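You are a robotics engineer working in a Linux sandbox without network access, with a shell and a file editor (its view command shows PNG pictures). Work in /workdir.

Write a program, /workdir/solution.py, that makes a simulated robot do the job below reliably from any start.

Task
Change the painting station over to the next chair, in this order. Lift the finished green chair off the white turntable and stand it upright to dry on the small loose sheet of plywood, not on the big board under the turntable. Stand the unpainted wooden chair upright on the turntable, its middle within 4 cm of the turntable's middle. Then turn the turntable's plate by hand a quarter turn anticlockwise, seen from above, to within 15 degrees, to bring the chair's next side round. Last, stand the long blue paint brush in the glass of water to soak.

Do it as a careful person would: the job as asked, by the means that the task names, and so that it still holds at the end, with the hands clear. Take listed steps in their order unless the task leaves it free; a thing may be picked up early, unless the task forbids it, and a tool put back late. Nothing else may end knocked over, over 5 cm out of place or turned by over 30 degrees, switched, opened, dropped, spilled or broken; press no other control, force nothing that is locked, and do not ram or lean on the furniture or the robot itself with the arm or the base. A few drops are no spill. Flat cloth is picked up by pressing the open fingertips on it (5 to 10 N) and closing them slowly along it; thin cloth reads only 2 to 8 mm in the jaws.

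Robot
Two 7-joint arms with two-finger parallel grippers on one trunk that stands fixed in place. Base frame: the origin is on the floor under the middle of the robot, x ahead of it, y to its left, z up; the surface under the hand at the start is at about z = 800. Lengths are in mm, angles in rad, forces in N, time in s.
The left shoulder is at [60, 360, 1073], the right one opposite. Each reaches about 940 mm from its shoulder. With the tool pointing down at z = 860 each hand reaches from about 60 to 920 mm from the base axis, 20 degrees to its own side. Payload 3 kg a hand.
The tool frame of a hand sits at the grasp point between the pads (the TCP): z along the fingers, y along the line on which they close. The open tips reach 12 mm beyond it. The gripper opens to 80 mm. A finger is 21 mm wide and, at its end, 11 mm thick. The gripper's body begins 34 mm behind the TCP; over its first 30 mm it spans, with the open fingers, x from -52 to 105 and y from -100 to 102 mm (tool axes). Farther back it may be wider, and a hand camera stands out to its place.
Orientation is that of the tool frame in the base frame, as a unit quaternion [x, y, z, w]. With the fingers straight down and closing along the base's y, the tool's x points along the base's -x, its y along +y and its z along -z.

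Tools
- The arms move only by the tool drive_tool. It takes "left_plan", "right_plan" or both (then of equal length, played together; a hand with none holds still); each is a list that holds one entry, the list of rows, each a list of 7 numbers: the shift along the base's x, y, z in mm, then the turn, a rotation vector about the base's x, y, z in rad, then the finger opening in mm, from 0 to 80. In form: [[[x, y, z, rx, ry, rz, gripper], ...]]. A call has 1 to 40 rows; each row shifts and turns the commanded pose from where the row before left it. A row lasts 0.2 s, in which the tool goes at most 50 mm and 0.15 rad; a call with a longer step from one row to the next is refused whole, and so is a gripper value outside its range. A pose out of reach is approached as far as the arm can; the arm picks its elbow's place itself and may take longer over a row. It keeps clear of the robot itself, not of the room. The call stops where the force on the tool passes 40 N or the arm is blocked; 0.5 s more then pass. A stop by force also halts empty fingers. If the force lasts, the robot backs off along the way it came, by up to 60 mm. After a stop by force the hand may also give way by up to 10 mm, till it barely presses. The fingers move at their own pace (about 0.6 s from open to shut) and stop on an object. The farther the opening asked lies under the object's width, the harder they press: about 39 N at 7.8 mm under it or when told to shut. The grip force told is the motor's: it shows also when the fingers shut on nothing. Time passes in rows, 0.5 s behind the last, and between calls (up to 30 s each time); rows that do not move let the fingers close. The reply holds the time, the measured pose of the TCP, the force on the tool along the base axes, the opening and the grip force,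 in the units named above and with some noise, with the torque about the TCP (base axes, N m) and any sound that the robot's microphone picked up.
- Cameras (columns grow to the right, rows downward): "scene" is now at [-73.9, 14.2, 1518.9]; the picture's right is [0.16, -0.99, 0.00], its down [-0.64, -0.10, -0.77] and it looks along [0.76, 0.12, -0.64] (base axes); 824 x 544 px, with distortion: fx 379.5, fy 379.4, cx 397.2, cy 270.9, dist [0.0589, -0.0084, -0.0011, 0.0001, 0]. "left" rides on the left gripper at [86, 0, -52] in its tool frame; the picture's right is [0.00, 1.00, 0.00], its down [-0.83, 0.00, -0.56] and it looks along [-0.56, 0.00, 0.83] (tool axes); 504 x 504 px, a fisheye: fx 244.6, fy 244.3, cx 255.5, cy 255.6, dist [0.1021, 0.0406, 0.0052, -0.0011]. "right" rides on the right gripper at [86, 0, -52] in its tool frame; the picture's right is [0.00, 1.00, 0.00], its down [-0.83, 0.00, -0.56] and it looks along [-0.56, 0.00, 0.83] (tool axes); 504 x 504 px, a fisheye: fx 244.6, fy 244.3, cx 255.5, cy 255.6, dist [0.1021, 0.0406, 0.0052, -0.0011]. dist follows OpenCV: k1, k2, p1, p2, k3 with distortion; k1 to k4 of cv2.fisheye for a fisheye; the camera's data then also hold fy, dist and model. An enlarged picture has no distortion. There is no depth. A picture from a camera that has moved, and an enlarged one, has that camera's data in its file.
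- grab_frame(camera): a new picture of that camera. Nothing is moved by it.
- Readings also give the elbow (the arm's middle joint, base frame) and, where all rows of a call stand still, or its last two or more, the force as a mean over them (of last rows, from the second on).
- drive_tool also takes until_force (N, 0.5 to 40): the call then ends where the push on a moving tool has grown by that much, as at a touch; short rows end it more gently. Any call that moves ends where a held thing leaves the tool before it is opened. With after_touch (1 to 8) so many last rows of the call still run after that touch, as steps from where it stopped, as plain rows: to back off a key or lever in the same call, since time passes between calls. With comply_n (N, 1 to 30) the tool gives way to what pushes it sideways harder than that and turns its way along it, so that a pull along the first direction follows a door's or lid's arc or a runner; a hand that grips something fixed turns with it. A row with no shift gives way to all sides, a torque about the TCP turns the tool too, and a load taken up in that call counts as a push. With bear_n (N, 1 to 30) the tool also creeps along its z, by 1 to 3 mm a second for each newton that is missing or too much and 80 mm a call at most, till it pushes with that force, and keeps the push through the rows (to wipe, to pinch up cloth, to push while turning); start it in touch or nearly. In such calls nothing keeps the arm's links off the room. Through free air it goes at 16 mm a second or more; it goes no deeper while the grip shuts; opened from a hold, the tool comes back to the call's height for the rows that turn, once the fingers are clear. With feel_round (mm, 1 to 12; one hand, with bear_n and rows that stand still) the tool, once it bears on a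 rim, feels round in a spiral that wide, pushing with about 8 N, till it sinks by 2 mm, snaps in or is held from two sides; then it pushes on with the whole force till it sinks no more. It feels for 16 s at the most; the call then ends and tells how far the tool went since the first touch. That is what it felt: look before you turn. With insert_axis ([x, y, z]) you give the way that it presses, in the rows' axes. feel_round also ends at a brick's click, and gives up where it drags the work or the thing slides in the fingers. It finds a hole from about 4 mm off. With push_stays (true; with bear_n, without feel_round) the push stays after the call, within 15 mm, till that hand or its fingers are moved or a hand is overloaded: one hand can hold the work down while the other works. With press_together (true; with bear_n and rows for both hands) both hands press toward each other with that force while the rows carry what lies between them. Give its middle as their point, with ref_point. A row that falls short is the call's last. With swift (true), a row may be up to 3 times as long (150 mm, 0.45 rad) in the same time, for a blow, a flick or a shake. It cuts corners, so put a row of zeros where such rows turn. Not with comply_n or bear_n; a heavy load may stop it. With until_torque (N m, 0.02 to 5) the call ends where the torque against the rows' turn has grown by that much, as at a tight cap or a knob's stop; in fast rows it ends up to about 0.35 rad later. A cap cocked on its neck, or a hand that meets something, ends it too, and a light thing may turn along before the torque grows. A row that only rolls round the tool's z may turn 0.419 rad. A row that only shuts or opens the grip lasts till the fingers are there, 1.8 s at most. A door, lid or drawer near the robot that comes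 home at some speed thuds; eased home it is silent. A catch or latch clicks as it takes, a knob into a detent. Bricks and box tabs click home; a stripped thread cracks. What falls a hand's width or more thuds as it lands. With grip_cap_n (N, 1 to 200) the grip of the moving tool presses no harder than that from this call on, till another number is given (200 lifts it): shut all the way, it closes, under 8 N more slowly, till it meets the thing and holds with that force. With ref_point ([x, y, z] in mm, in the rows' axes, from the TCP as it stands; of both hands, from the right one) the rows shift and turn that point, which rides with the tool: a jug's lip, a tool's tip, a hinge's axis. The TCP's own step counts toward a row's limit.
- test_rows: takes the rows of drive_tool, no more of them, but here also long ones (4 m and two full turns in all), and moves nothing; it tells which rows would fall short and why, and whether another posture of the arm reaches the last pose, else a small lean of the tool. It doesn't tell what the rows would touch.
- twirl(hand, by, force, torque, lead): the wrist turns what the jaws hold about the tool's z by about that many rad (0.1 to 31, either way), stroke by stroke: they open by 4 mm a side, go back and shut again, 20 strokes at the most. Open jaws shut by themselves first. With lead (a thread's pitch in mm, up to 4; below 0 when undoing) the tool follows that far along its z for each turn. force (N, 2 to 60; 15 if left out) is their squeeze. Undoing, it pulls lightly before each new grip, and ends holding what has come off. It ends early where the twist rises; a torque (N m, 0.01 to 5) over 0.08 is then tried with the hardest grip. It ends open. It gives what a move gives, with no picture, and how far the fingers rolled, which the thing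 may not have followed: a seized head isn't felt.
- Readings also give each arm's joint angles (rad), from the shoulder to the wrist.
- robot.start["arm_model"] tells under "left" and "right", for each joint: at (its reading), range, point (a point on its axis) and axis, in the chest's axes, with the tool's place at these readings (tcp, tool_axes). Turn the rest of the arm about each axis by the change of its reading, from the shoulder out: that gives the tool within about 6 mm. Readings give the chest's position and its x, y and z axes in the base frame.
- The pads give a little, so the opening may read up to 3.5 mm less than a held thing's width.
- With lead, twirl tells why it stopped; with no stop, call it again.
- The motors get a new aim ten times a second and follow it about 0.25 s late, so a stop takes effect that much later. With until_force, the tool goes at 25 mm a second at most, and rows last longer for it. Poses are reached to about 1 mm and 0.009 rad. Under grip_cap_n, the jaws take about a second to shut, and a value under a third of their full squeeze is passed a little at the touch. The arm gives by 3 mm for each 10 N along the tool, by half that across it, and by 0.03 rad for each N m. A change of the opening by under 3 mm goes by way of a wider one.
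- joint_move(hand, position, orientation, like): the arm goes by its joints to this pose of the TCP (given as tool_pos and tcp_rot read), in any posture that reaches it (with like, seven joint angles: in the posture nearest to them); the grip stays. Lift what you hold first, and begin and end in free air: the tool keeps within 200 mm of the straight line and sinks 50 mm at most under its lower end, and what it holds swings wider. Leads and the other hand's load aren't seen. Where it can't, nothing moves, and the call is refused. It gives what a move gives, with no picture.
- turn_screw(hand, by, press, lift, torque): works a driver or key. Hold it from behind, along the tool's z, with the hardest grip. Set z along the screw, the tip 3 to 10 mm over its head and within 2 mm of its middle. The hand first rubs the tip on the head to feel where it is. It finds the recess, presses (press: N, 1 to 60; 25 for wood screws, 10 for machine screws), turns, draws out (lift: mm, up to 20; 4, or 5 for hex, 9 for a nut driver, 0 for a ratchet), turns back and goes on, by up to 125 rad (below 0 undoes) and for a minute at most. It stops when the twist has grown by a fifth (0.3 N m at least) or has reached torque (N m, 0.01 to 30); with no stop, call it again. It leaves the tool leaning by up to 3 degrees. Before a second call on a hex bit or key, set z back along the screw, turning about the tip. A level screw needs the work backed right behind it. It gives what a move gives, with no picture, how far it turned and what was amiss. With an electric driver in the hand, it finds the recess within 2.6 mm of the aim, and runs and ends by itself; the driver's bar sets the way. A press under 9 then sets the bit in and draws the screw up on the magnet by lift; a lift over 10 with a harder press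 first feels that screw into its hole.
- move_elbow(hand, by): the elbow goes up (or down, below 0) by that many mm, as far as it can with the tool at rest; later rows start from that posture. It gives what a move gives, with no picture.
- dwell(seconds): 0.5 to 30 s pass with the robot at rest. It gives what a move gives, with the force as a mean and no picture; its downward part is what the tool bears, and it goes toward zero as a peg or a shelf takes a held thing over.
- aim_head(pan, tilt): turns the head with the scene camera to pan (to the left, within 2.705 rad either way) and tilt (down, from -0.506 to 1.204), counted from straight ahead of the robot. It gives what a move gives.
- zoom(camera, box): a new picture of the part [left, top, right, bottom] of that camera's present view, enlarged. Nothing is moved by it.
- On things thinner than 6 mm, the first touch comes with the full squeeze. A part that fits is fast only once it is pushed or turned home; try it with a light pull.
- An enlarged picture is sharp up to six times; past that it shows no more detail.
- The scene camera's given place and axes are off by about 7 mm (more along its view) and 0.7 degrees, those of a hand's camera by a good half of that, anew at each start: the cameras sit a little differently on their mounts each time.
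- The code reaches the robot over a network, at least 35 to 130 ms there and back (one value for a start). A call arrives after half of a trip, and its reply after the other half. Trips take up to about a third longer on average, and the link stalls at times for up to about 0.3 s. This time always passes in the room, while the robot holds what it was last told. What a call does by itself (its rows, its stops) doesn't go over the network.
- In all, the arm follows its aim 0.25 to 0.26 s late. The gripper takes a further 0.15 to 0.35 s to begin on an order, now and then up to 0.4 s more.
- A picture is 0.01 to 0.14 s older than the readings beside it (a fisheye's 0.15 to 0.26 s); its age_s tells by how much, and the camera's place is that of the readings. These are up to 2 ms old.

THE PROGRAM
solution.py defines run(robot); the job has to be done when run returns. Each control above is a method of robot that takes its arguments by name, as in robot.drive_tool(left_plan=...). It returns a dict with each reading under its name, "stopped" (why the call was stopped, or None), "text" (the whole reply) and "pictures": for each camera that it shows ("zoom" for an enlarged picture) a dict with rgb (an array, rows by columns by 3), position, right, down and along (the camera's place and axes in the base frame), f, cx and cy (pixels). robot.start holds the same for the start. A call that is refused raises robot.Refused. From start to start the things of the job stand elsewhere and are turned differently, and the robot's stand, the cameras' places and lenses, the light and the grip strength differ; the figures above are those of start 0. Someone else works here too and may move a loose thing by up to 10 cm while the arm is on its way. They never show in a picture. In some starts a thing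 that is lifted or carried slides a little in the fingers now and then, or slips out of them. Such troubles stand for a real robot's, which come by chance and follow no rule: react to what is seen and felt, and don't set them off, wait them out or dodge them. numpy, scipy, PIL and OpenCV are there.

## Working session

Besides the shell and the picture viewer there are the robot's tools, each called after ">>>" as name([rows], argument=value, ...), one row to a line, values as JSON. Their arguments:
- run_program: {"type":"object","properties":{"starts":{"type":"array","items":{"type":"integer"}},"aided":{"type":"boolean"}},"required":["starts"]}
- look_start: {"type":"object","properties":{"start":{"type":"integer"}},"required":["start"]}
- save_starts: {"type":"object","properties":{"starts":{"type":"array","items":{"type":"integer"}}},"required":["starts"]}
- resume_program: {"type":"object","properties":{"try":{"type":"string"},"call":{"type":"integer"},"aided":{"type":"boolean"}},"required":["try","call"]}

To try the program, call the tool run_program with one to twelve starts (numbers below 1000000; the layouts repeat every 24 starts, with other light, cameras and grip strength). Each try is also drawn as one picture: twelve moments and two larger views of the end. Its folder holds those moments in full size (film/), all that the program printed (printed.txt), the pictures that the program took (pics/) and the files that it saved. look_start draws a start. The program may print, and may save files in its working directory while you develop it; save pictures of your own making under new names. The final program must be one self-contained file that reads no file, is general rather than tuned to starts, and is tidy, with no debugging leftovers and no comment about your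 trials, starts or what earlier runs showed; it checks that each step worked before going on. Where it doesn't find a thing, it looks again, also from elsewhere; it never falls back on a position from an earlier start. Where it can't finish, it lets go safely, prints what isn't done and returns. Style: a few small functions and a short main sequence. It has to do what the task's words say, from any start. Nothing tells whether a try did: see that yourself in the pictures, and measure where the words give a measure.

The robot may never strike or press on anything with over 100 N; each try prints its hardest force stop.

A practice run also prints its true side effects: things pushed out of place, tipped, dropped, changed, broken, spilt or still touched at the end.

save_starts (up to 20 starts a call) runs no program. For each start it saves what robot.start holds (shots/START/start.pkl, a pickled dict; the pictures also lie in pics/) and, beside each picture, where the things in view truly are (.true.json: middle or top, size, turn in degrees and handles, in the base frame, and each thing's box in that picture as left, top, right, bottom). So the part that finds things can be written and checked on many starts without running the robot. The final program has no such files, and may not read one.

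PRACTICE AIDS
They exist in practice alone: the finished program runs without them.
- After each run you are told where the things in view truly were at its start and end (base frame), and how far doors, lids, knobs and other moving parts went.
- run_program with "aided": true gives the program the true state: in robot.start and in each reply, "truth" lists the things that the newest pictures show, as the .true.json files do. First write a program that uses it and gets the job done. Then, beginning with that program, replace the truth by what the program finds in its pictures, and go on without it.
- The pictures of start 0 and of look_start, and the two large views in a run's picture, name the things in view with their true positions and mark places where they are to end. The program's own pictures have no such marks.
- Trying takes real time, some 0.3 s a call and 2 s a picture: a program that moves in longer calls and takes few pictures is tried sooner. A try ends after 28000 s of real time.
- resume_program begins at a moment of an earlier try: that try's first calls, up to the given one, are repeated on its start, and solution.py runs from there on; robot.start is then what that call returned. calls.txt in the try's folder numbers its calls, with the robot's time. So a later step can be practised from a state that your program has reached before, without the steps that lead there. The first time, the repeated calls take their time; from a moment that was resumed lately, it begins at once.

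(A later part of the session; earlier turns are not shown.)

>>> run_program(starts=[252,253,254,255,256,257,258,259,260,261,262,263])

```text
start 252: the program ran to its end; ended at 261 s after 118 calls; force stops 0; side effects: none; picture: runs/040_start252/film.png
truly, at the start (base frame, mm): finished model chair middle [868.0, -315.0, 965.0], turned -137.0 degrees; plywood sheet middle [386.0, 308.0, 804.0], turned -63.0 degrees; small wooden chair middle [679.0, -469.0, 885.0], turned -140.0 degrees; turntable top [923.0, -341.0, 880.0], turned 180.0 degrees; turntable plate middle [923.0, -341.0, 872.0], turned to 0.0 degrees (shut 0.0, open 90.0); blue art brush middle [486.0, -35.0, 805.0], turned 12.0 degrees; rinsing glass middle [483.0, -201.0, 846.0], turned 154.0 degrees; teach arm upper link middle [863.0, 108.0, 927.0], turned to -0.0 degrees (shut 0.0, open 60.0); teach arm fore link middle [854.0, 82.0, 890.0], turned to 0.0 degrees (shut 0.0, open 100.0); lid of the green paint middle [570.0, 295.0, 845.0], turned 180.0 degrees; lid of the blue paint middle [650.0, 295.0, 845.0], turned 180.0 degrees; pot of green paint middle [570.0, 295.0, 823.0], turned 180.0 degrees; lid of the red paint middle [730.0, 295.0, 845.0], turned 180.0 degrees; teach arm swivel middle [887.0, 132.0, 884.0], turned to -0.0 degrees (shut 0.0, open -45.0); teach arm hand middle [849.0, 98.0, 838.0], turned to 0.0 degrees (shut 0.0, open 110.0); pot of blue paint middle [650.0, 295.0, 823.0], turned 180.0 degrees
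truly, at the end (base frame, mm): finished model chair middle [380.0, 304.0, 894.0], turned -63.0 degrees; plywood sheet middle [386.0, 308.0, 804.0], turned -63.0 degrees; small wooden chair middle [922.0, -342.0, 965.0], turned 15.0 degrees; turntable top [923.0, -341.0, 880.0], turned -94.0 degrees; turntable plate middle [923.0, -341.0, 872.0], turned to 86.3 degrees (shut 0.0, open 90.0); blue art brush middle [461.0, -232.0, 901.0], turned 58.0 degrees; rinsing glass middle [483.0, -201.0, 846.0], turned 154.0 degrees; teach arm upper link middle [863.0, 108.0, 927.0], turned to -0.0 degrees (shut 0.0, open 60.0); teach arm fore link middle [854.0, 82.0, 890.0], turned to 0.0 degrees (shut 0.0, open 100.0); teach arm hand middle [849.0, 98.0, 838.0], turned to 0.0 degrees (shut 0.0, open 110.0); teach arm swivel middle [887.0, 132.0, 884.0], turned to -0.0 degrees (shut 0.0, open -45.0); lid of the green paint middle [570.0, 295.0, 845.0], turned 180.0 degrees
truly, parts that move: turntable plate turns from 0 (shut) to 90 (open) degrees: 0 at the start, 0 to 86.5 on the way, 86.3 at the end; teach arm upper link turns from 0 (shut) to 60 (open) degrees: -0 at the start, -0 to -0 on the way, -0 at the end; teach arm fore link turns from 0 (shut) to 100 (open) degrees: 0 at the start, 0 to 0 on the way, 0 at the end; teach arm swivel turns from 0 (shut) to -45 (open) degrees: -0 at the start, -0 to -0 on the way, -0 at the end; teach arm hand turns from 0 (shut) to 110 (open) degrees: 0 at the start, 0 to 0 on the way, 0 at the end; turntable knob turns from -135 (shut) to 135 (open) degrees: -0 at the start, -0 to -0 on the way, -0 at the end; yellow play button slides from 0 (shut) to 1 (open) mm: -0 at the start, -0 to -0 on the way, -0 at the end; power switch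 turns from 0 (shut) to 28 (open) degrees: 0 at the start, 0 to 0 on the way, 0 at the end
Done: stand the green chair on the plywood sheet
Done: stand the wooden chair on the turntable
Done: turn the plate a quarter turn
Done: stand the brush in the glass

start 253: the program ran to its end; ended at 488 s after 194 calls; force stops 0; side effects: none; picture: runs/040_start253/film.png
truly, at the start (base frame, mm): finished model chair middle [977.0, -339.0, 965.0], turned 122.0 degrees; plywood sheet middle [350.0, 224.0, 804.0], turned -176.0 degrees; small wooden chair middle [619.0, -460.0, 885.0], turned 148.0 degrees; turntable top [924.0, -391.0, 880.0], turned -180.0 degrees; turntable plate middle [924.0, -391.0, 872.0], turned to 0.0 degrees (shut 0.0, open 90.0); blue art brush middle [334.0, -461.0, 805.0], turned 6.0 degrees; rinsing glass middle [501.0, -282.0, 846.0], turned 85.0 degrees; lid of the green paint middle [570.0, 245.0, 845.0], turned 180.0 degrees; pot of green paint middle [570.0, 245.0, 823.0], turned 180.0 degrees; lid of the blue paint middle [650.0, 245.0, 845.0], turned 180.0 degrees; pot of blue paint middle [650.0, 245.0, 823.0], turned 180.0 degrees; teach arm upper link middle [863.0, 58.0, 927.0], turned to -0.0 degrees (shut 0.0, open 60.0); teach arm fore link middle [854.0, 33.0, 890.0], turned to 0.0 degrees (shut 0.0, open 100.0); lid of the red paint middle [730.0, 245.0, 845.0], turned 180.0 degrees
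truly, at the end (base frame, mm): finished model chair middle [345.0, 229.0, 894.0], turned -130.0 degrees; plywood sheet middle [350.0, 224.0, 804.0], turned -176.0 degrees; small wooden chair middle [923.0, -390.0, 965.0], turned -79.0 degrees; turntable top [924.0, -391.0, 880.0], turned -94.0 degrees; turntable plate middle [924.0, -391.0, 872.0], turned to 86.4 degrees (shut 0.0, open 90.0); blue art brush middle [482.0, -315.0, 901.0], turned 56.0 degrees; rinsing glass middle [501.0, -282.0, 846.0], turned 85.0 degrees; teach arm fore link middle [854.0, 33.0, 890.0], turned to 0.0 degrees (shut 0.0, open 100.0); teach arm upper link middle [863.0, 58.0, 927.0], turned to -0.0 degrees (shut 0.0, open 60.0); teach arm hand middle [849.0, 49.0, 838.0], turned to 0.0 degrees (shut 0.0, open 110.0); teach arm swivel middle [887.0, 83.0, 884.0], turned to -0.0 degrees (shut 0.0, open -45.0)
truly, parts that move: turntable plate turns from 0 (shut) to 90 (open) degrees: 0 at the start, 0 to 86.5 on the way, 86.4 at the end; teach arm upper link turns from 0 (shut) to 60 (open) degrees: -0 at the start, -0 to -0 on the way, -0 at the end; teach arm fore link turns from 0 (shut) to 100 (open) degrees: 0 at the start, 0 to 0 on the way, 0 at the end; teach arm hand turns from 0 (shut) to 110 (open) degrees: 0 at the start, 0 to 0 on the way, 0 at the end; teach arm swivel turns from 0 (shut) to -45 (open) degrees: -0 at the start, -0 to -0 on the way, -0 at the end; turntable knob turns from -135 (shut) to 135 (open) degrees: -0 at the start, -0 to -0 on the way, -0 at the end; power switch turns from 0 (shut) to 28 (open) degrees: 0 at the start, 0 to 0 on the way, 0 at the end; yellow play button slides from 0 (shut) to 1 (open) mm: -0 at the start, -0 to -0 on the way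, -0 at the end
Done: stand the green chair on the plywood sheet
Done: stand the wooden chair on the turntable
Done: turn the plate a quarter turn
Trying again: the brush is not where it was
Done: stand the brush in the glass

start 254: the program ran to its end; ended at 289 s after 123 calls; force stops 0; side effects: none; picture: runs/040_start254/film.png
truly, at the start (base frame, mm): finished model chair middle [861.0, -255.0, 965.0], turned -170.0 degrees; plywood sheet middle [450.0, 110.0, 804.0], turned 172.0 degrees; small wooden chair middle [623.0, -354.0, 885.0], turned 137.0 degrees; turntable top [874.0, -341.0, 880.0], turned -180.0 degrees; turntable plate middle [874.0, -341.0, 872.0], turned to 0.0 degrees (shut 0.0, open 90.0); blue art brush middle [416.0, -65.0, 805.0], turned -2.0 degrees; rinsing glass middle [224.0, -164.0, 846.0], turned -1.0 degrees; teach arm upper link middle [813.0, 108.0, 927.0], turned to -0.0 degrees (shut 0.0, open 60.0); teach arm fore link middle [804.0, 83.0, 890.0], turned to 0.0 degrees (shut 0.0, open 100.0); teach arm hand middle [799.0, 99.0, 838.0], turned to 0.0 degrees (shut 0.0, open 110.0); teach arm swivel middle [837.0, 133.0, 884.0], turned to -0.0 degrees (shut 0.0, open -45.0)
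truly, at the end (base frame, mm): finished model chair middle [449.0, 118.0, 894.0], turned -173.0 degrees; plywood sheet middle [450.0, 110.0, 804.0], turned 172.0 degrees; small wooden chair middle [873.0, -340.0, 965.0], turned -62.0 degrees; turntable top [874.0, -341.0, 880.0], turned -92.0 degrees; turntable plate middle [874.0, -341.0, 872.0], turned to 88.2 degrees (shut 0.0, open 90.0); blue art brush middle [190.0, -180.0, 901.0], turned 26.0 degrees; rinsing glass middle [224.0, -164.0, 846.0], turned -1.0 degrees
truly, parts that move: turntable plate turns from 0 (shut) to 90 (open) degrees: 0 at the start, 0 to 88.2 on the way, 88.2 at the end; teach arm upper link turns from 0 (shut) to 60 (open) degrees: -0 at the start, -0 to -0 on the way, -0 at the end; teach arm fore link turns from 0 (shut) to 100 (open) degrees: 0 at the start, 0 to 0 on the way, 0 at the end; teach arm hand turns from 0 (shut) to 110 (open) degrees: 0 at the start, 0 to 0 on the way, 0 at the end; teach arm swivel turns from 0 (shut) to -45 (open) degrees: -0 at the start, -0 to -0 on the way, -0 at the end; turntable knob turns from -135 (shut) to 135 (open) degrees: -0 at the start, -0 to -0 on the way, -0 at the end; yellow play button slides from 0 (shut) to 1 (open) mm: -0 at the start, -0 to -0 on the way, -0 at the end
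Done: stand the green chair on the plywood sheet
Done: stand the wooden chair on the turntable
Done: turn the plate a quarter turn
Done: stand the brush in the glass

start 255: the program ran to its end; ended at 468 s after 181 calls; force stops 0; side effects: none; picture: runs/040_start255/film.png
truly, at the start (base frame, mm): finished model chair middle [927.0, -389.0, 965.0], turned -174.0 degrees; plywood sheet middle [494.0, 111.0, 804.0], turned 125.0 degrees; small wooden chair middle [677.0, -415.0, 885.0], turned -156.0 degrees; turntable top [924.0, -341.0, 880.0], turned -180.0 degrees; turntable plate middle [924.0, -341.0, 872.0], turned to 0.0 degrees (shut 0.0, open 90.0); blue art brush middle [406.0, -404.0, 805.0], turned 10.0 degrees; rinsing glass middle [310.0, -244.0, 846.0], turned -93.0 degrees; teach arm upper link middle [863.0, 108.0, 927.0], turned to -0.0 degrees (shut 0.0, open 60.0); teach arm fore link middle [854.0, 83.0, 890.0], turned to 0.0 degrees (shut 0.0, open 100.0); lid of the green paint middle [570.0, 295.0, 845.0], turned 180.0 degrees; lid of the blue paint middle [650.0, 295.0, 845.0], turned 180.0 degrees; pot of green paint middle [570.0, 295.0, 823.0], turned 180.0 degrees; teach arm hand middle [849.0, 99.0, 838.0], turned to 0.0 degrees (shut 0.0, open 110.0); teach arm swivel middle [887.0, 133.0, 884.0], turned to -0.0 degrees (shut 0.0, open -45.0); pot of blue paint middle [650.0, 295.0, 823.0], turned 180.0 degrees
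truly, at the end (base frame, mm): finished model chair middle [486.0, 108.0, 894.0], turned -70.0 degrees; plywood sheet middle [494.0, 111.0, 804.0], turned 125.0 degrees; small wooden chair middle [921.0, -340.0, 965.0], turned 73.0 degrees; turntable top [924.0, -341.0, 880.0], turned -92.0 degrees; turntable plate middle [924.0, -341.0, 872.0], turned to 87.9 degrees (shut 0.0, open 90.0); blue art brush middle [273.0, -247.0, 901.0], turned 2.0 degrees; rinsing glass middle [310.0, -244.0, 846.0], turned -93.0 degrees
truly, parts that move: turntable plate turns from 0 (shut) to 90 (open) degrees: 0 at the start, 0 to 88 on the way, 87.9 at the end; teach arm upper link turns from 0 (shut) to 60 (open) degrees: -0 at the start, -0 to -0 on the way, -0 at the end; teach arm fore link turns from 0 (shut) to 100 (open) degrees: 0 at the start, 0 to 0 on the way, 0 at the end; teach arm hand turns from 0 (shut) to 110 (open) degrees: 0 at the start, 0 to 0 on the way, 0 at the end; teach arm swivel turns from 0 (shut) to -45 (open) degrees: -0 at the start, -0 to -0 on the way, -0 at the end; turntable knob turns from -135 (shut) to 135 (open) degrees: -0 at the start, -0 to -0 on the way, -0 at the end
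Trying again: the hand was stopped: stopped in row 21 (right hand): the held thing left the tool; the commanded pose is now the measured one
Done: stand the green chair on the plywood sheet
Trying again: the hand was stopped: stopped in row 14 (right hand): the held thing left the tool; the commanded pose is now the measured one
Done: stand the wooden chair on the turntable
Done: turn the plate a quarter turn
Done: stand the brush in the glass

start 256: the program ran to its end; ended at 326 s after 145 calls; force stops 0; side effects: none; picture: runs/040_start256/film.png
truly, at the start (base frame, mm): finished model chair middle [969.0, -377.0, 965.0], turned -120.0 degrees; plywood sheet middle [435.0, 11.0, 804.0], turned -42.0 degrees; small wooden chair middle [702.0, -475.0, 885.0], turned 69.0 degrees; turntable top [924.0, -391.0, 880.0], turned -180.0 degrees; turntable plate middle [924.0, -391.0, 872.0], turned to 0.0 degrees (shut 0.0, open 90.0); blue art brush middle [340.0, -424.0, 805.0], turned 139.0 degrees; rinsing glass middle [494.0, -346.0, 846.0], turned 62.0 degrees
truly, at the end (base frame, mm): finished model chair middle [435.0, 19.0, 894.0], turned -162.0 degrees; plywood sheet middle [435.0, 11.0, 804.0], turned -42.0 degrees; small wooden chair middle [922.0, -390.0, 965.0], turned -73.0 degrees; turntable top [924.0, -391.0, 880.0], turned -88.0 degrees; turntable plate middle [924.0, -391.0, 872.0], turned to 91.9 degrees (shut 0.0, open 90.0); blue art brush middle [523.0, -372.0, 901.0], turned 137.0 degrees; rinsing glass middle [496.0, -346.0, 846.0], turned 60.0 degrees
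truly, parts that move: turntable plate turns from 0 (shut) to 90 (open) degrees: 0 at the start, -0.1 to 91.9 on the way, 91.9 at the end; teach arm upper link turns from 0 (shut) to 60 (open) degrees: -0 at the start, -0 to -0 on the way, -0 at the end; teach arm fore link turns from 0 (shut) to 100 (open) degrees: 0 at the start, 0 to 0 on the way, 0 at the end; teach arm hand turns from 0 (shut) to 110 (open) degrees: 0 at the start, 0 to 0 on the way, 0 at the end; teach arm swivel turns from 0 (shut) to -45 (open) degrees: -0 at the start, -0 to -0 on the way, -0 at the end; turntable knob turns from -135 (shut) to 135 (open) degrees: -0 at the start, -0 to -0 on the way, -0 at the end; yellow play button slides from 0 (shut) to 1 (open) mm: -0 at the start, -0 to -0 on the way, -0 at the end; power switch turns from 0 (shut) to 28 (open) degrees: 0 at the start, 0 to 0 on the way, 0 at the end
Done: stand the green chair on the plywood sheet
Done: stand the wooden chair on the turntable
Done: turn the plate a quarter turn
Trying again: there is no way to set the brush down
Done: stand the brush in the glass

start 257: the program ran to its end; ended at 316 s after 140 calls; force stops 0; side effects: none; picture: runs/040_start257/film.png
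truly, at the start (base frame, mm): finished model chair middle [917.0, -345.0, 965.0], turned -11.0 degrees; plywood sheet middle [426.0, 226.0, 804.0], turned 90.0 degrees; small wooden chair middle [669.0, -425.0, 885.0], turned -77.0 degrees; turntable top [924.0, -391.0, 880.0], turned -180.0 degrees; turntable plate middle [924.0, -391.0, 872.0], turned to 0.0 degrees (shut 0.0, open 90.0); blue art brush middle [416.0, -419.0, 805.0], turned 83.0 degrees; rinsing glass middle [458.0, 2.0, 846.0], turned 135.0 degrees; lid of the green paint middle [570.0, 245.0, 845.0], turned 180.0 degrees; lid of the blue paint middle [650.0, 245.0, 845.0], turned 180.0 degrees; pot of green paint middle [570.0, 245.0, 823.0], turned 180.0 degrees; teach arm upper link middle [863.0, 58.0, 927.0], turned to -0.0 degrees (shut 0.0, open 60.0); pot of blue paint middle [650.0, 245.0, 823.0], turned 180.0 degrees; teach arm fore link middle [854.0, 33.0, 890.0], turned to 0.0 degrees (shut 0.0, open 100.0); lid of the red paint middle [730.0, 245.0, 845.0], turned 180.0 degrees
truly, at the end (base frame, mm): finished model chair middle [427.0, 219.0, 894.0], turned 30.0 degrees; plywood sheet middle [426.0, 226.0, 804.0], turned 90.0 degrees; small wooden chair middle [921.0, -392.0, 965.0], turned 26.0 degrees; turntable top [924.0, -391.0, 880.0], turned -94.0 degrees; turntable plate middle [924.0, -391.0, 872.0], turned to 86.3 degrees (shut 0.0, open 90.0); blue art brush middle [423.0, 14.0, 901.0], turned -19.0 degrees; rinsing glass middle [458.0, 2.0, 846.0], turned 135.0 degrees; teach arm upper link middle [863.0, 58.0, 927.0], turned to -0.0 degrees (shut 0.0, open 60.0); teach arm fore link middle [854.0, 33.0, 890.0], turned to 0.0 degrees (shut 0.0, open 100.0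); teach arm hand middle [849.0, 49.0, 838.0], turned to 0.0 degrees (shut 0.0, open 110.0); teach arm swivel middle [887.0, 83.0, 884.0], turned to -0.0 degrees (shut 0.0, open -45.0); lid of the green paint middle [570.0, 245.0, 845.0], turned 180.0 degrees; lid of the blue paint middle [650.0, 245.0, 845.0], turned 180.0 degrees; pot of green paint middle [570.0, 245.0, 823.0], turned 180.0 degrees; pot of blue paint middle [650.0, 245.0, 823.0], turned 180.0 degrees; lid of the red paint middle [730.0, 245.0, 845.0], turned 180.0 degrees
truly, parts that move: turntable plate turns from 0 (shut) to 90 (open) degrees: 0 at the start, -0.1 to 86.5 on the way, 86.3 at the end; teach arm upper link turns from 0 (shut) to 60 (open) degrees: -0 at the start, -0 to -0 on the way, -0 at the end; teach arm fore link turns from 0 (shut) to 100 (open) degrees: 0 at the start, 0 to 0 on the way, 0 at the end; teach arm hand turns from 0 (shut) to 110 (open) degrees: 0 at the start, 0 to 0 on the way, 0 at the end; teach arm swivel turns from 0 (shut) to -45 (open) degrees: -0 at the start, -0 to -0 on the way, -0 at the end; turntable knob turns from -135 (shut) to 135 (open) degrees: -0 at the start, -0 to -0 on the way, -0 at the end; yellow play button slides from 0 (shut) to 1 (open) mm: -0 at the start, -0 to -0 on the way, -0 at the end
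Done: stand the green chair on the plywood sheet
Done: stand the wooden chair on the turntable
Done: turn the plate a quarter turn
Trying again: the brush did not come to rest where it should
Done: stand the brush in the glass

start 258: the program ran to its end; ended at 552 s after 230 calls; force stops 0; side effects: none; picture: runs/040_start258/film.png
truly, at the start (base frame, mm): finished model chair middle [958.0, -354.0, 965.0], turned -39.0 degrees; plywood sheet middle [299.0, 202.0, 804.0], turned 23.0 degrees; small wooden chair middle [698.0, -445.0, 885.0], turned -45.0 degrees; turntable top [874.0, -341.0, 880.0], turned 180.0 degrees; turntable plate middle [874.0, -341.0, 872.0], turned to -0.0 degrees (shut 0.0, open 90.0); blue art brush middle [351.0, -333.0, 805.0], turned 20.0 degrees; rinsing glass middle [459.0, -66.0, 846.0], turned -70.0 degrees; teach arm upper link middle [813.0, 108.0, 927.0], turned to -0.0 degrees (shut 0.0, open 60.0); teach arm fore link middle [804.0, 83.0, 890.0], turned to 0.0 degrees (shut 0.0, open 100.0); teach arm swivel middle [837.0, 133.0, 884.0], turned to -0.0 degrees (shut 0.0, open -45.0); teach arm hand middle [799.0, 99.0, 838.0], turned to 0.0 degrees (shut 0.0, open 110.0); sleeved lead middle [876.0, 120.0, 853.0]; lid of the blue paint middle [600.0, 295.0, 845.0], turned 180.0 degrees; lid of the green paint middle [520.0, 295.0, 845.0], turned 180.0 degrees; lid of the red paint middle [680.0, 295.0, 845.0], turned 180.0 degrees; pot of blue paint middle [600.0, 295.0, 823.0], turned 180.0 degrees
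truly, at the end (base frame, mm): finished model chair middle [300.0, 193.0, 894.0], turned 38.0 degrees; plywood sheet middle [299.0, 202.0, 804.0], turned 23.0 degrees; small wooden chair middle [876.0, -342.0, 965.0], turned 46.0 degrees; turntable top [874.0, -341.0, 880.0], turned -89.0 degrees; turntable plate middle [874.0, -341.0, 872.0], turned to 90.9 degrees (shut 0.0, open 90.0); blue art brush middle [469.0, -105.0, 901.0], turned 98.0 degrees; rinsing glass middle [461.0, -68.0, 846.0], turned -67.0 degrees; lid of the green paint middle [520.0, 295.0, 845.0], turned 180.0 degrees; pot of green paint middle [520.0, 295.0, 823.0], turned 180.0 degrees; lid of the blue paint middle [600.0, 295.0, 845.0], turned 180.0 degrees; pot of blue paint middle [600.0, 295.0, 823.0], turned 180.0 degrees
truly, parts that move: turntable plate turns from 0 (shut) to 90 (open) degrees: -0 at the start, -0 to 90.9 on the way, 90.9 at the end; teach arm upper link turns from 0 (shut) to 60 (open) degrees: -0 at the start, -0 to -0 on the way, -0 at the end; teach arm fore link turns from 0 (shut) to 100 (open) degrees: 0 at the start, 0 to 0 on the way, 0 at the end; teach arm swivel turns from 0 (shut) to -45 (open) degrees: -0 at the start, -0 to -0 on the way, -0 at the end; teach arm hand turns from 0 (shut) to 110 (open) degrees: 0 at the start, 0 to 0 on the way, 0 at the end; turntable knob turns from -135 (shut) to 135 (open) degrees: -0 at the start, -0 to -0 on the way, -0 at the end; yellow play button slides from 0 (shut) to 1 (open) mm: -0 at the start, -0 to -0 on the way, -0 at the end
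Done: stand the green chair on the plywood sheet
Done: stand the wooden chair on the turntable
Done: turn the plate a quarter turn
Trying again: the jaws closed to 0 mm, not on the brush
Trying again: there is no way to set the brush down
Trying again: the hand did not get round the brush
Done: stand the brush in the glass

start 259: the program ran to its end; ended at 264 s after 116 calls; force stops 0; side effects: none; picture: runs/040_start259/film.png
truly, at the start (base frame, mm): finished model chair middle [943.0, -333.0, 965.0], turned 8.0 degrees; plywood sheet middle [429.0, 147.0, 804.0], turned 83.0 degrees; small wooden chair middle [671.0, -419.0, 885.0], turned 53.0 degrees; turntable top [974.0, -341.0, 880.0], turned -180.0 degrees; turntable plate middle [974.0, -341.0, 872.0], turned to 0.0 degrees (shut 0.0, open 90.0); blue art brush middle [496.0, -353.0, 805.0], turned 105.0 degrees; rinsing glass middle [490.0, -104.0, 846.0], turned -170.0 degrees
truly, at the end (base frame, mm): finished model chair middle [435.0, 148.0, 894.0], turned 114.0 degrees; plywood sheet middle [429.0, 147.0, 804.0], turned 83.0 degrees; small wooden chair middle [973.0, -341.0, 965.0], turned 149.0 degrees; turntable top [974.0, -341.0, 880.0], turned -93.0 degrees; turntable plate middle [974.0, -341.0, 872.0], turned to 86.8 degrees (shut 0.0, open 90.0); blue art brush middle [454.0, -94.0, 901.0], turned -16.0 degrees; rinsing glass middle [490.0, -104.0, 846.0], turned -170.0 degrees; grey elbow wire middle [905.0, 94.0, 946.0]; red elbow wire middle [907.0, 98.0, 947.0]; green elbow wire middle [907.0, 100.0, 941.0]; teach arm fore link middle [904.0, 83.0, 890.0], turned to 0.0 degrees (shut 0.0, open 100.0)
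truly, parts that move: turntable plate turns from 0 (shut) to 90 (open) degrees: 0 at the start, 0 to 87 on the way, 86.8 at the end; teach arm fore link turns from 0 (shut) to 100 (open) degrees: 0 at the start, 0 to 0 on the way, 0 at the end; teach arm upper link turns from 0 (shut) to 60 (open) degrees: -0 at the start, -0 to -0 on the way, -0 at the end; teach arm hand turns from 0 (shut) to 110 (open) degrees: 0 at the start, 0 to 0 on the way, 0 at the end; teach arm swivel turns from 0 (shut) to -45 (open) degrees: -0 at the start, -0 to -0 on the way, -0 at the end; turntable knob turns from -135 (shut) to 135 (open) degrees: -0 at the start, -0 to -0 on the way, -0 at the end; yellow play button slides from 0 (shut) to 1 (open) mm: -0 at the start, -0 to -0 on the way, -0 at the end; power switch turns from 0 (shut) to 28 (open) degrees: 0 at the start, 0 to 0 on the way, 0 at the end
Done: stand the green chair on the plywood sheet
Done: stand the wooden chair on the turntable
Done: turn the plate a quarter turn
Done: stand the brush in the glass

start 260: the program ran to its end; ended at 440 s after 169 calls; force stops 0; side effects: none; picture: runs/040_start260/film.png
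truly, at the start (base frame, mm): finished model chair middle [993.0, -338.0, 965.0], turned -92.0 degrees; plywood sheet middle [381.0, 180.0, 804.0], turned 98.0 degrees; small wooden chair middle [597.0, -388.0, 885.0], turned 146.0 degrees; turntable top [924.0, -391.0, 880.0], turned -180.0 degrees; turntable plate middle [924.0, -391.0, 872.0], turned to 0.0 degrees (shut 0.0, open 90.0); blue art brush middle [427.0, -472.0, 805.0], turned -138.0 degrees; rinsing glass middle [448.0, -143.0, 846.0], turned 108.0 degrees; teach arm upper link middle [863.0, 58.0, 927.0], turned to -0.0 degrees (shut 0.0, open 60.0); teach arm fore link middle [854.0, 33.0, 890.0], turned to 0.0 degrees (shut 0.0, open 100.0); lid of the blue paint middle [650.0, 245.0, 845.0], turned 180.0 degrees; lid of the green paint middle [570.0, 245.0, 845.0], turned 180.0 degrees; lid of the red paint middle [730.0, 245.0, 845.0], turned 180.0 degrees; teach arm swivel middle [887.0, 83.0, 884.0], turned to -0.0 degrees (shut 0.0, open -45.0); pot of blue paint middle [650.0, 245.0, 823.0], turned 180.0 degrees; teach arm hand middle [849.0, 49.0, 838.0], turned to 0.0 degrees (shut 0.0, open 110.0); pot of green paint middle [570.0, 245.0, 823.0], turned 180.0 degrees
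truly, at the end (base frame, mm): finished model chair middle [379.0, 179.0, 894.0], turned -22.0 degrees; plywood sheet middle [381.0, 180.0, 804.0], turned 98.0 degrees; small wooden chair middle [925.0, -387.0, 965.0], turned 178.0 degrees; turntable top [924.0, -391.0, 880.0], turned -91.0 degrees; turntable plate middle [924.0, -391.0, 872.0], turned to 88.5 degrees (shut 0.0, open 90.0); blue art brush middle [413.0, -130.0, 901.0], turned -19.0 degrees; rinsing glass middle [448.0, -143.0, 846.0], turned 108.0 degrees
truly, parts that move: turntable plate turns from 0 (shut) to 90 (open) degrees: 0 at the start, -0.1 to 88.7 on the way, 88.5 at the end; teach arm upper link turns from 0 (shut) to 60 (open) degrees: -0 at the start, -0 to -0 on the way, -0 at the end; teach arm fore link turns from 0 (shut) to 100 (open) degrees: 0 at the start, 0 to 0 on the way, 0 at the end; teach arm swivel turns from 0 (shut) to -45 (open) degrees: -0 at the start, -0 to -0 on the way, -0 at the end; teach arm hand turns from 0 (shut) to 110 (open) degrees: 0 at the start, 0 to 0 on the way, 0 at the end; turntable knob turns from -135 (shut) to 135 (open) degrees: -0 at the start, -0 to -0 on the way, -0 at the end; yellow play button slides from 0 (shut) to 1 (open) mm: -0 at the start, -0 to -0 on the way, -0 at the end; power switch turns from 0 (shut) to 28 (open) degrees: 0 at the start, 0 to 0 on the way, 0 at the end
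Trying again: the hand was stopped: stopped in row 22 (right hand): the held thing left the tool; the commanded pose is now the measured one
Done: stand the green chair on the plywood sheet
Trying again: the hand was stopped: stopped in row 14 (right hand): the held thing left the tool; the commanded pose is now the measured one
Done: stand the wooden chair on the turntable
Done: turn the plate a quarter turn
Trying again: the hand was stopped: stopped in row 9 (right hand): the held thing left the tool; the commanded pose is now the measured one
Done: stand the brush in the glass

start 261: the program ran to its end; ended at 302 s after 131 calls; force stops 0; side effects: none; picture: runs/040_start261/film.png
truly, at the start (base frame, mm): finished model chair middle [933.0, -290.0, 965.0], turned -91.0 degrees; plywood sheet middle [399.0, 164.0, 804.0], turned -81.0 degrees; small wooden chair middle [797.0, -427.0, 885.0], turned -166.0 degrees; turntable top [974.0, -341.0, 880.0], turned -180.0 degrees; turntable plate middle [974.0, -341.0, 872.0], turned to 0.0 degrees (shut 0.0, open 90.0); blue art brush middle [524.0, -115.0, 805.0], turned -30.0 degrees; rinsing glass middle [543.0, -329.0, 846.0], turned -132.0 degrees; lid of the green paint middle [620.0, 295.0, 845.0], turned 180.0 degrees
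truly, at the end (base frame, mm): finished model chair middle [392.0, 162.0, 894.0], turned -82.0 degrees; plywood sheet middle [399.0, 164.0, 804.0], turned -81.0 degrees; small wooden chair middle [972.0, -339.0, 965.0], turned -15.0 degrees; turntable top [974.0, -341.0, 880.0], turned -90.0 degrees; turntable plate middle [974.0, -341.0, 872.0], turned to 90.1 degrees (shut 0.0, open 90.0); blue art brush middle [525.0, -362.0, 901.0], turned 60.0 degrees; rinsing glass middle [543.0, -329.0, 846.0], turned -132.0 degrees
truly, parts that move: turntable plate turns from 0 (shut) to 90 (open) degrees: 0 at the start, 0 to 90.2 on the way, 90.1 at the end; teach arm fore link turns from 0 (shut) to 100 (open) degrees: 0 at the start, 0 to 0 on the way, 0 at the end; teach arm upper link turns from 0 (shut) to 60 (open) degrees: -0 at the start, -0 to -0 on the way, -0 at the end; turntable knob turns from -135 (shut) to 135 (open) degrees: -0 at the start, -0 to -0 on the way, -0 at the end; yellow play button slides from 0 (shut) to 1 (open) mm: -0 at the start, -0 to -0 on the way, -0 at the end; power switch turns from 0 (shut) to 28 (open) degrees: 0 at the start, 0 to 0 on the way, 0 at the end; teach arm hand turns from 0 (shut) to 110 (open) degrees: 0 at the start, 0 to 0 on the way, 0 at the end; teach arm swivel turns from 0 (shut) to -45 (open) degrees: -0 at the start, -0 to -0 on the way, -0 at the end
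Done: stand the green chair on the plywood sheet
Done: stand the wooden chair on the turntable
Done: turn the plate a quarter turn
Trying again: the jaws closed to 0 mm, not on the brush
Done: stand the brush in the glass

start 262: the program ran to its end; ended at 491 s after 200 calls; force stops 0; side effects: none; picture: runs/040_start262/film.png
truly, at the start (base frame, mm): finished model chair middle [931.0, -262.0, 965.0], turned -16.0 degrees; plywood sheet middle [438.0, 131.0, 804.0], turned 167.0 degrees; small wooden chair middle [679.0, -350.0, 885.0], turned -141.0 degrees; turntable top [924.0, -341.0, 880.0], turned -180.0 degrees; turntable plate middle [924.0, -341.0, 872.0], turned to 0.0 degrees (shut 0.0, open 90.0); blue art brush middle [323.0, -196.0, 805.0], turned -56.0 degrees; rinsing glass middle [505.0, -266.0, 846.0], turned -100.0 degrees; teach arm upper link middle [863.0, 108.0, 927.0], turned to -0.0 degrees (shut 0.0, open 60.0); teach arm fore link middle [854.0, 83.0, 890.0], turned to 0.0 degrees (shut 0.0, open 100.0); teach arm hand middle [849.0, 99.0, 838.0], turned to 0.0 degrees (shut 0.0, open 110.0); teach arm swivel middle [887.0, 133.0, 884.0], turned to -0.0 degrees (shut 0.0, open -45.0); lid of the blue paint middle [650.0, 295.0, 845.0], turned 180.0 degrees; lid of the green paint middle [570.0, 295.0, 845.0], turned 180.0 degrees; lid of the red paint middle [730.0, 295.0, 845.0], turned 180.0 degrees; pot of blue paint middle [650.0, 295.0, 823.0], turned 180.0 degrees; pot of green paint middle [570.0, 295.0, 823.0], turned 180.0 degrees
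truly, at the end (base frame, mm): finished model chair middle [434.0, 127.0, 894.0], turned 32.0 degrees; plywood sheet middle [438.0, 131.0, 804.0], turned 167.0 degrees; small wooden chair middle [923.0, -341.0, 965.0], turned 29.0 degrees; turntable top [924.0, -341.0, 880.0], turned -91.0 degrees; turntable plate middle [924.0, -341.0, 872.0], turned to 88.6 degrees (shut 0.0, open 90.0); blue art brush middle [483.0, -297.0, 901.0], turned 56.0 degrees; rinsing glass middle [505.0, -266.0, 846.0], turned -100.0 degrees; teach arm fore link middle [854.0, 83.0, 890.0], turned to 0.0 degrees (shut 0.0, open 100.0); teach arm upper link middle [863.0, 108.0, 927.0], turned to -0.0 degrees (shut 0.0, open 60.0); teach arm hand middle [849.0, 99.0, 838.0], turned to 0.0 degrees (shut 0.0, open 110.0)
truly, parts that move: turntable plate turns from 0 (shut) to 90 (open) degrees: 0 at the start, 0 to 88.6 on the way, 88.6 at the end; teach arm upper link turns from 0 (shut) to 60 (open) degrees: -0 at the start, -0 to -0 on the way, -0 at the end; teach arm fore link turns from 0 (shut) to 100 (open) degrees: 0 at the start, 0 to 0 on the way, 0 at the end; teach arm hand turns from 0 (shut) to 110 (open) degrees: 0 at the start, 0 to 0 on the way, 0 at the end; teach arm swivel turns from 0 (shut) to -45 (open) degrees: -0 at the start, -0 to -0 on the way, -0 at the end; turntable knob turns from -135 (shut) to 135 (open) degrees: -0 at the start, -0 to -0 on the way, -0 at the end; yellow play button slides from 0 (shut) to 1 (open) mm: -0 at the start, -0 to -0 on the way, -0 at the end; power switch turns from 0 (shut) to 28 (open) degrees: 0 at the start, 0 to 0 on the way, 0 at the end
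Trying again: the hand was stopped: stopped in row 1 (right hand): the held thing left the tool; the commanded pose is now the measured one
Done: stand the green chair on the plywood sheet
Done: stand the wooden chair on the turntable
Done: turn the plate a quarter turn
Trying again: there is no way to set the brush down
Trying again: there is no way to set the brush down
Trying again: the jaws closed to 0 mm, not on the brush
Done: stand the brush in the glass

start 263: the program ran to its end; ended at 303 s after 127 calls; force stops 0; side effects: none; picture: runs/040_start263/film.png
truly, at the start (base frame, mm): finished model chair middle [976.0, -414.0, 965.0], turned 49.0 degrees; plywood sheet middle [381.0, 35.0, 804.0], turned -131.0 degrees; small wooden chair middle [664.0, -503.0, 885.0], turned 3.0 degrees; turntable top [924.0, -391.0, 880.0], turned -180.0 degrees; turntable plate middle [924.0, -391.0, 872.0], turned to 0.0 degrees (shut 0.0, open 90.0); blue art brush middle [374.0, -459.0, 805.0], turned -171.0 degrees; rinsing glass middle [298.0, -259.0, 846.0], turned -33.0 degrees; lid of the green paint middle [570.0, 245.0, 845.0], turned 180.0 degrees; pot of green paint middle [570.0, 245.0, 823.0], turned 180.0 degrees; lid of the blue paint middle [650.0, 245.0, 845.0], turned 180.0 degrees; teach arm upper link middle [863.0, 58.0, 927.0], turned to -0.0 degrees (shut 0.0, open 60.0); pot of blue paint middle [650.0, 245.0, 823.0], turned 180.0 degrees; teach arm fore link middle [854.0, 33.0, 890.0], turned to 0.0 degrees (shut 0.0, open 100.0)
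truly, at the end (base frame, mm): finished model chair middle [379.0, 28.0, 894.0], turned 4.0 degrees; plywood sheet middle [381.0, 35.0, 804.0], turned -131.0 degrees; small wooden chair middle [924.0, -392.0, 965.0], turned 133.0 degrees; turntable plate middle [924.0, -391.0, 872.0], turned to 86.8 degrees (shut 0.0, open 90.0); blue art brush middle [261.0, -254.0, 901.0], turned -7.0 degrees; rinsing glass middle [298.0, -259.0, 846.0], turned -33.0 degrees
truly, parts that move: turntable plate turns from 0 (shut) to 90 (open) degrees: 0 at the start, -0.1 to 86.8 on the way, 86.8 at the end; teach arm upper link turns from 0 (shut) to 60 (open) degrees: -0 at the start, -0 to -0 on the way, -0 at the end; teach arm fore link turns from 0 (shut) to 100 (open) degrees: 0 at the start, 0 to 0 on the way, 0 at the end; teach arm hand turns from 0 (shut) to 110 (open) degrees: 0 at the start, 0 to 0 on the way, 0 at the end; turntable knob turns from -135 (shut) to 135 (open) degrees: -0 at the start, -0 to -0 on the way, -0 at the end; yellow play button slides from 0 (shut) to 1 (open) mm: -0 at the start, -0 to -0 on the way, -0 at the end; teach arm swivel turns from 0 (shut) to -45 (open) degrees: -0 at the start, -0 to -0 on the way, -0 at the end
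Done: stand the green chair on the plywood sheet
Done: stand the wooden chair on the turntable
Done: turn the plate a quarter turn
Done: stand the brush in the glass
```

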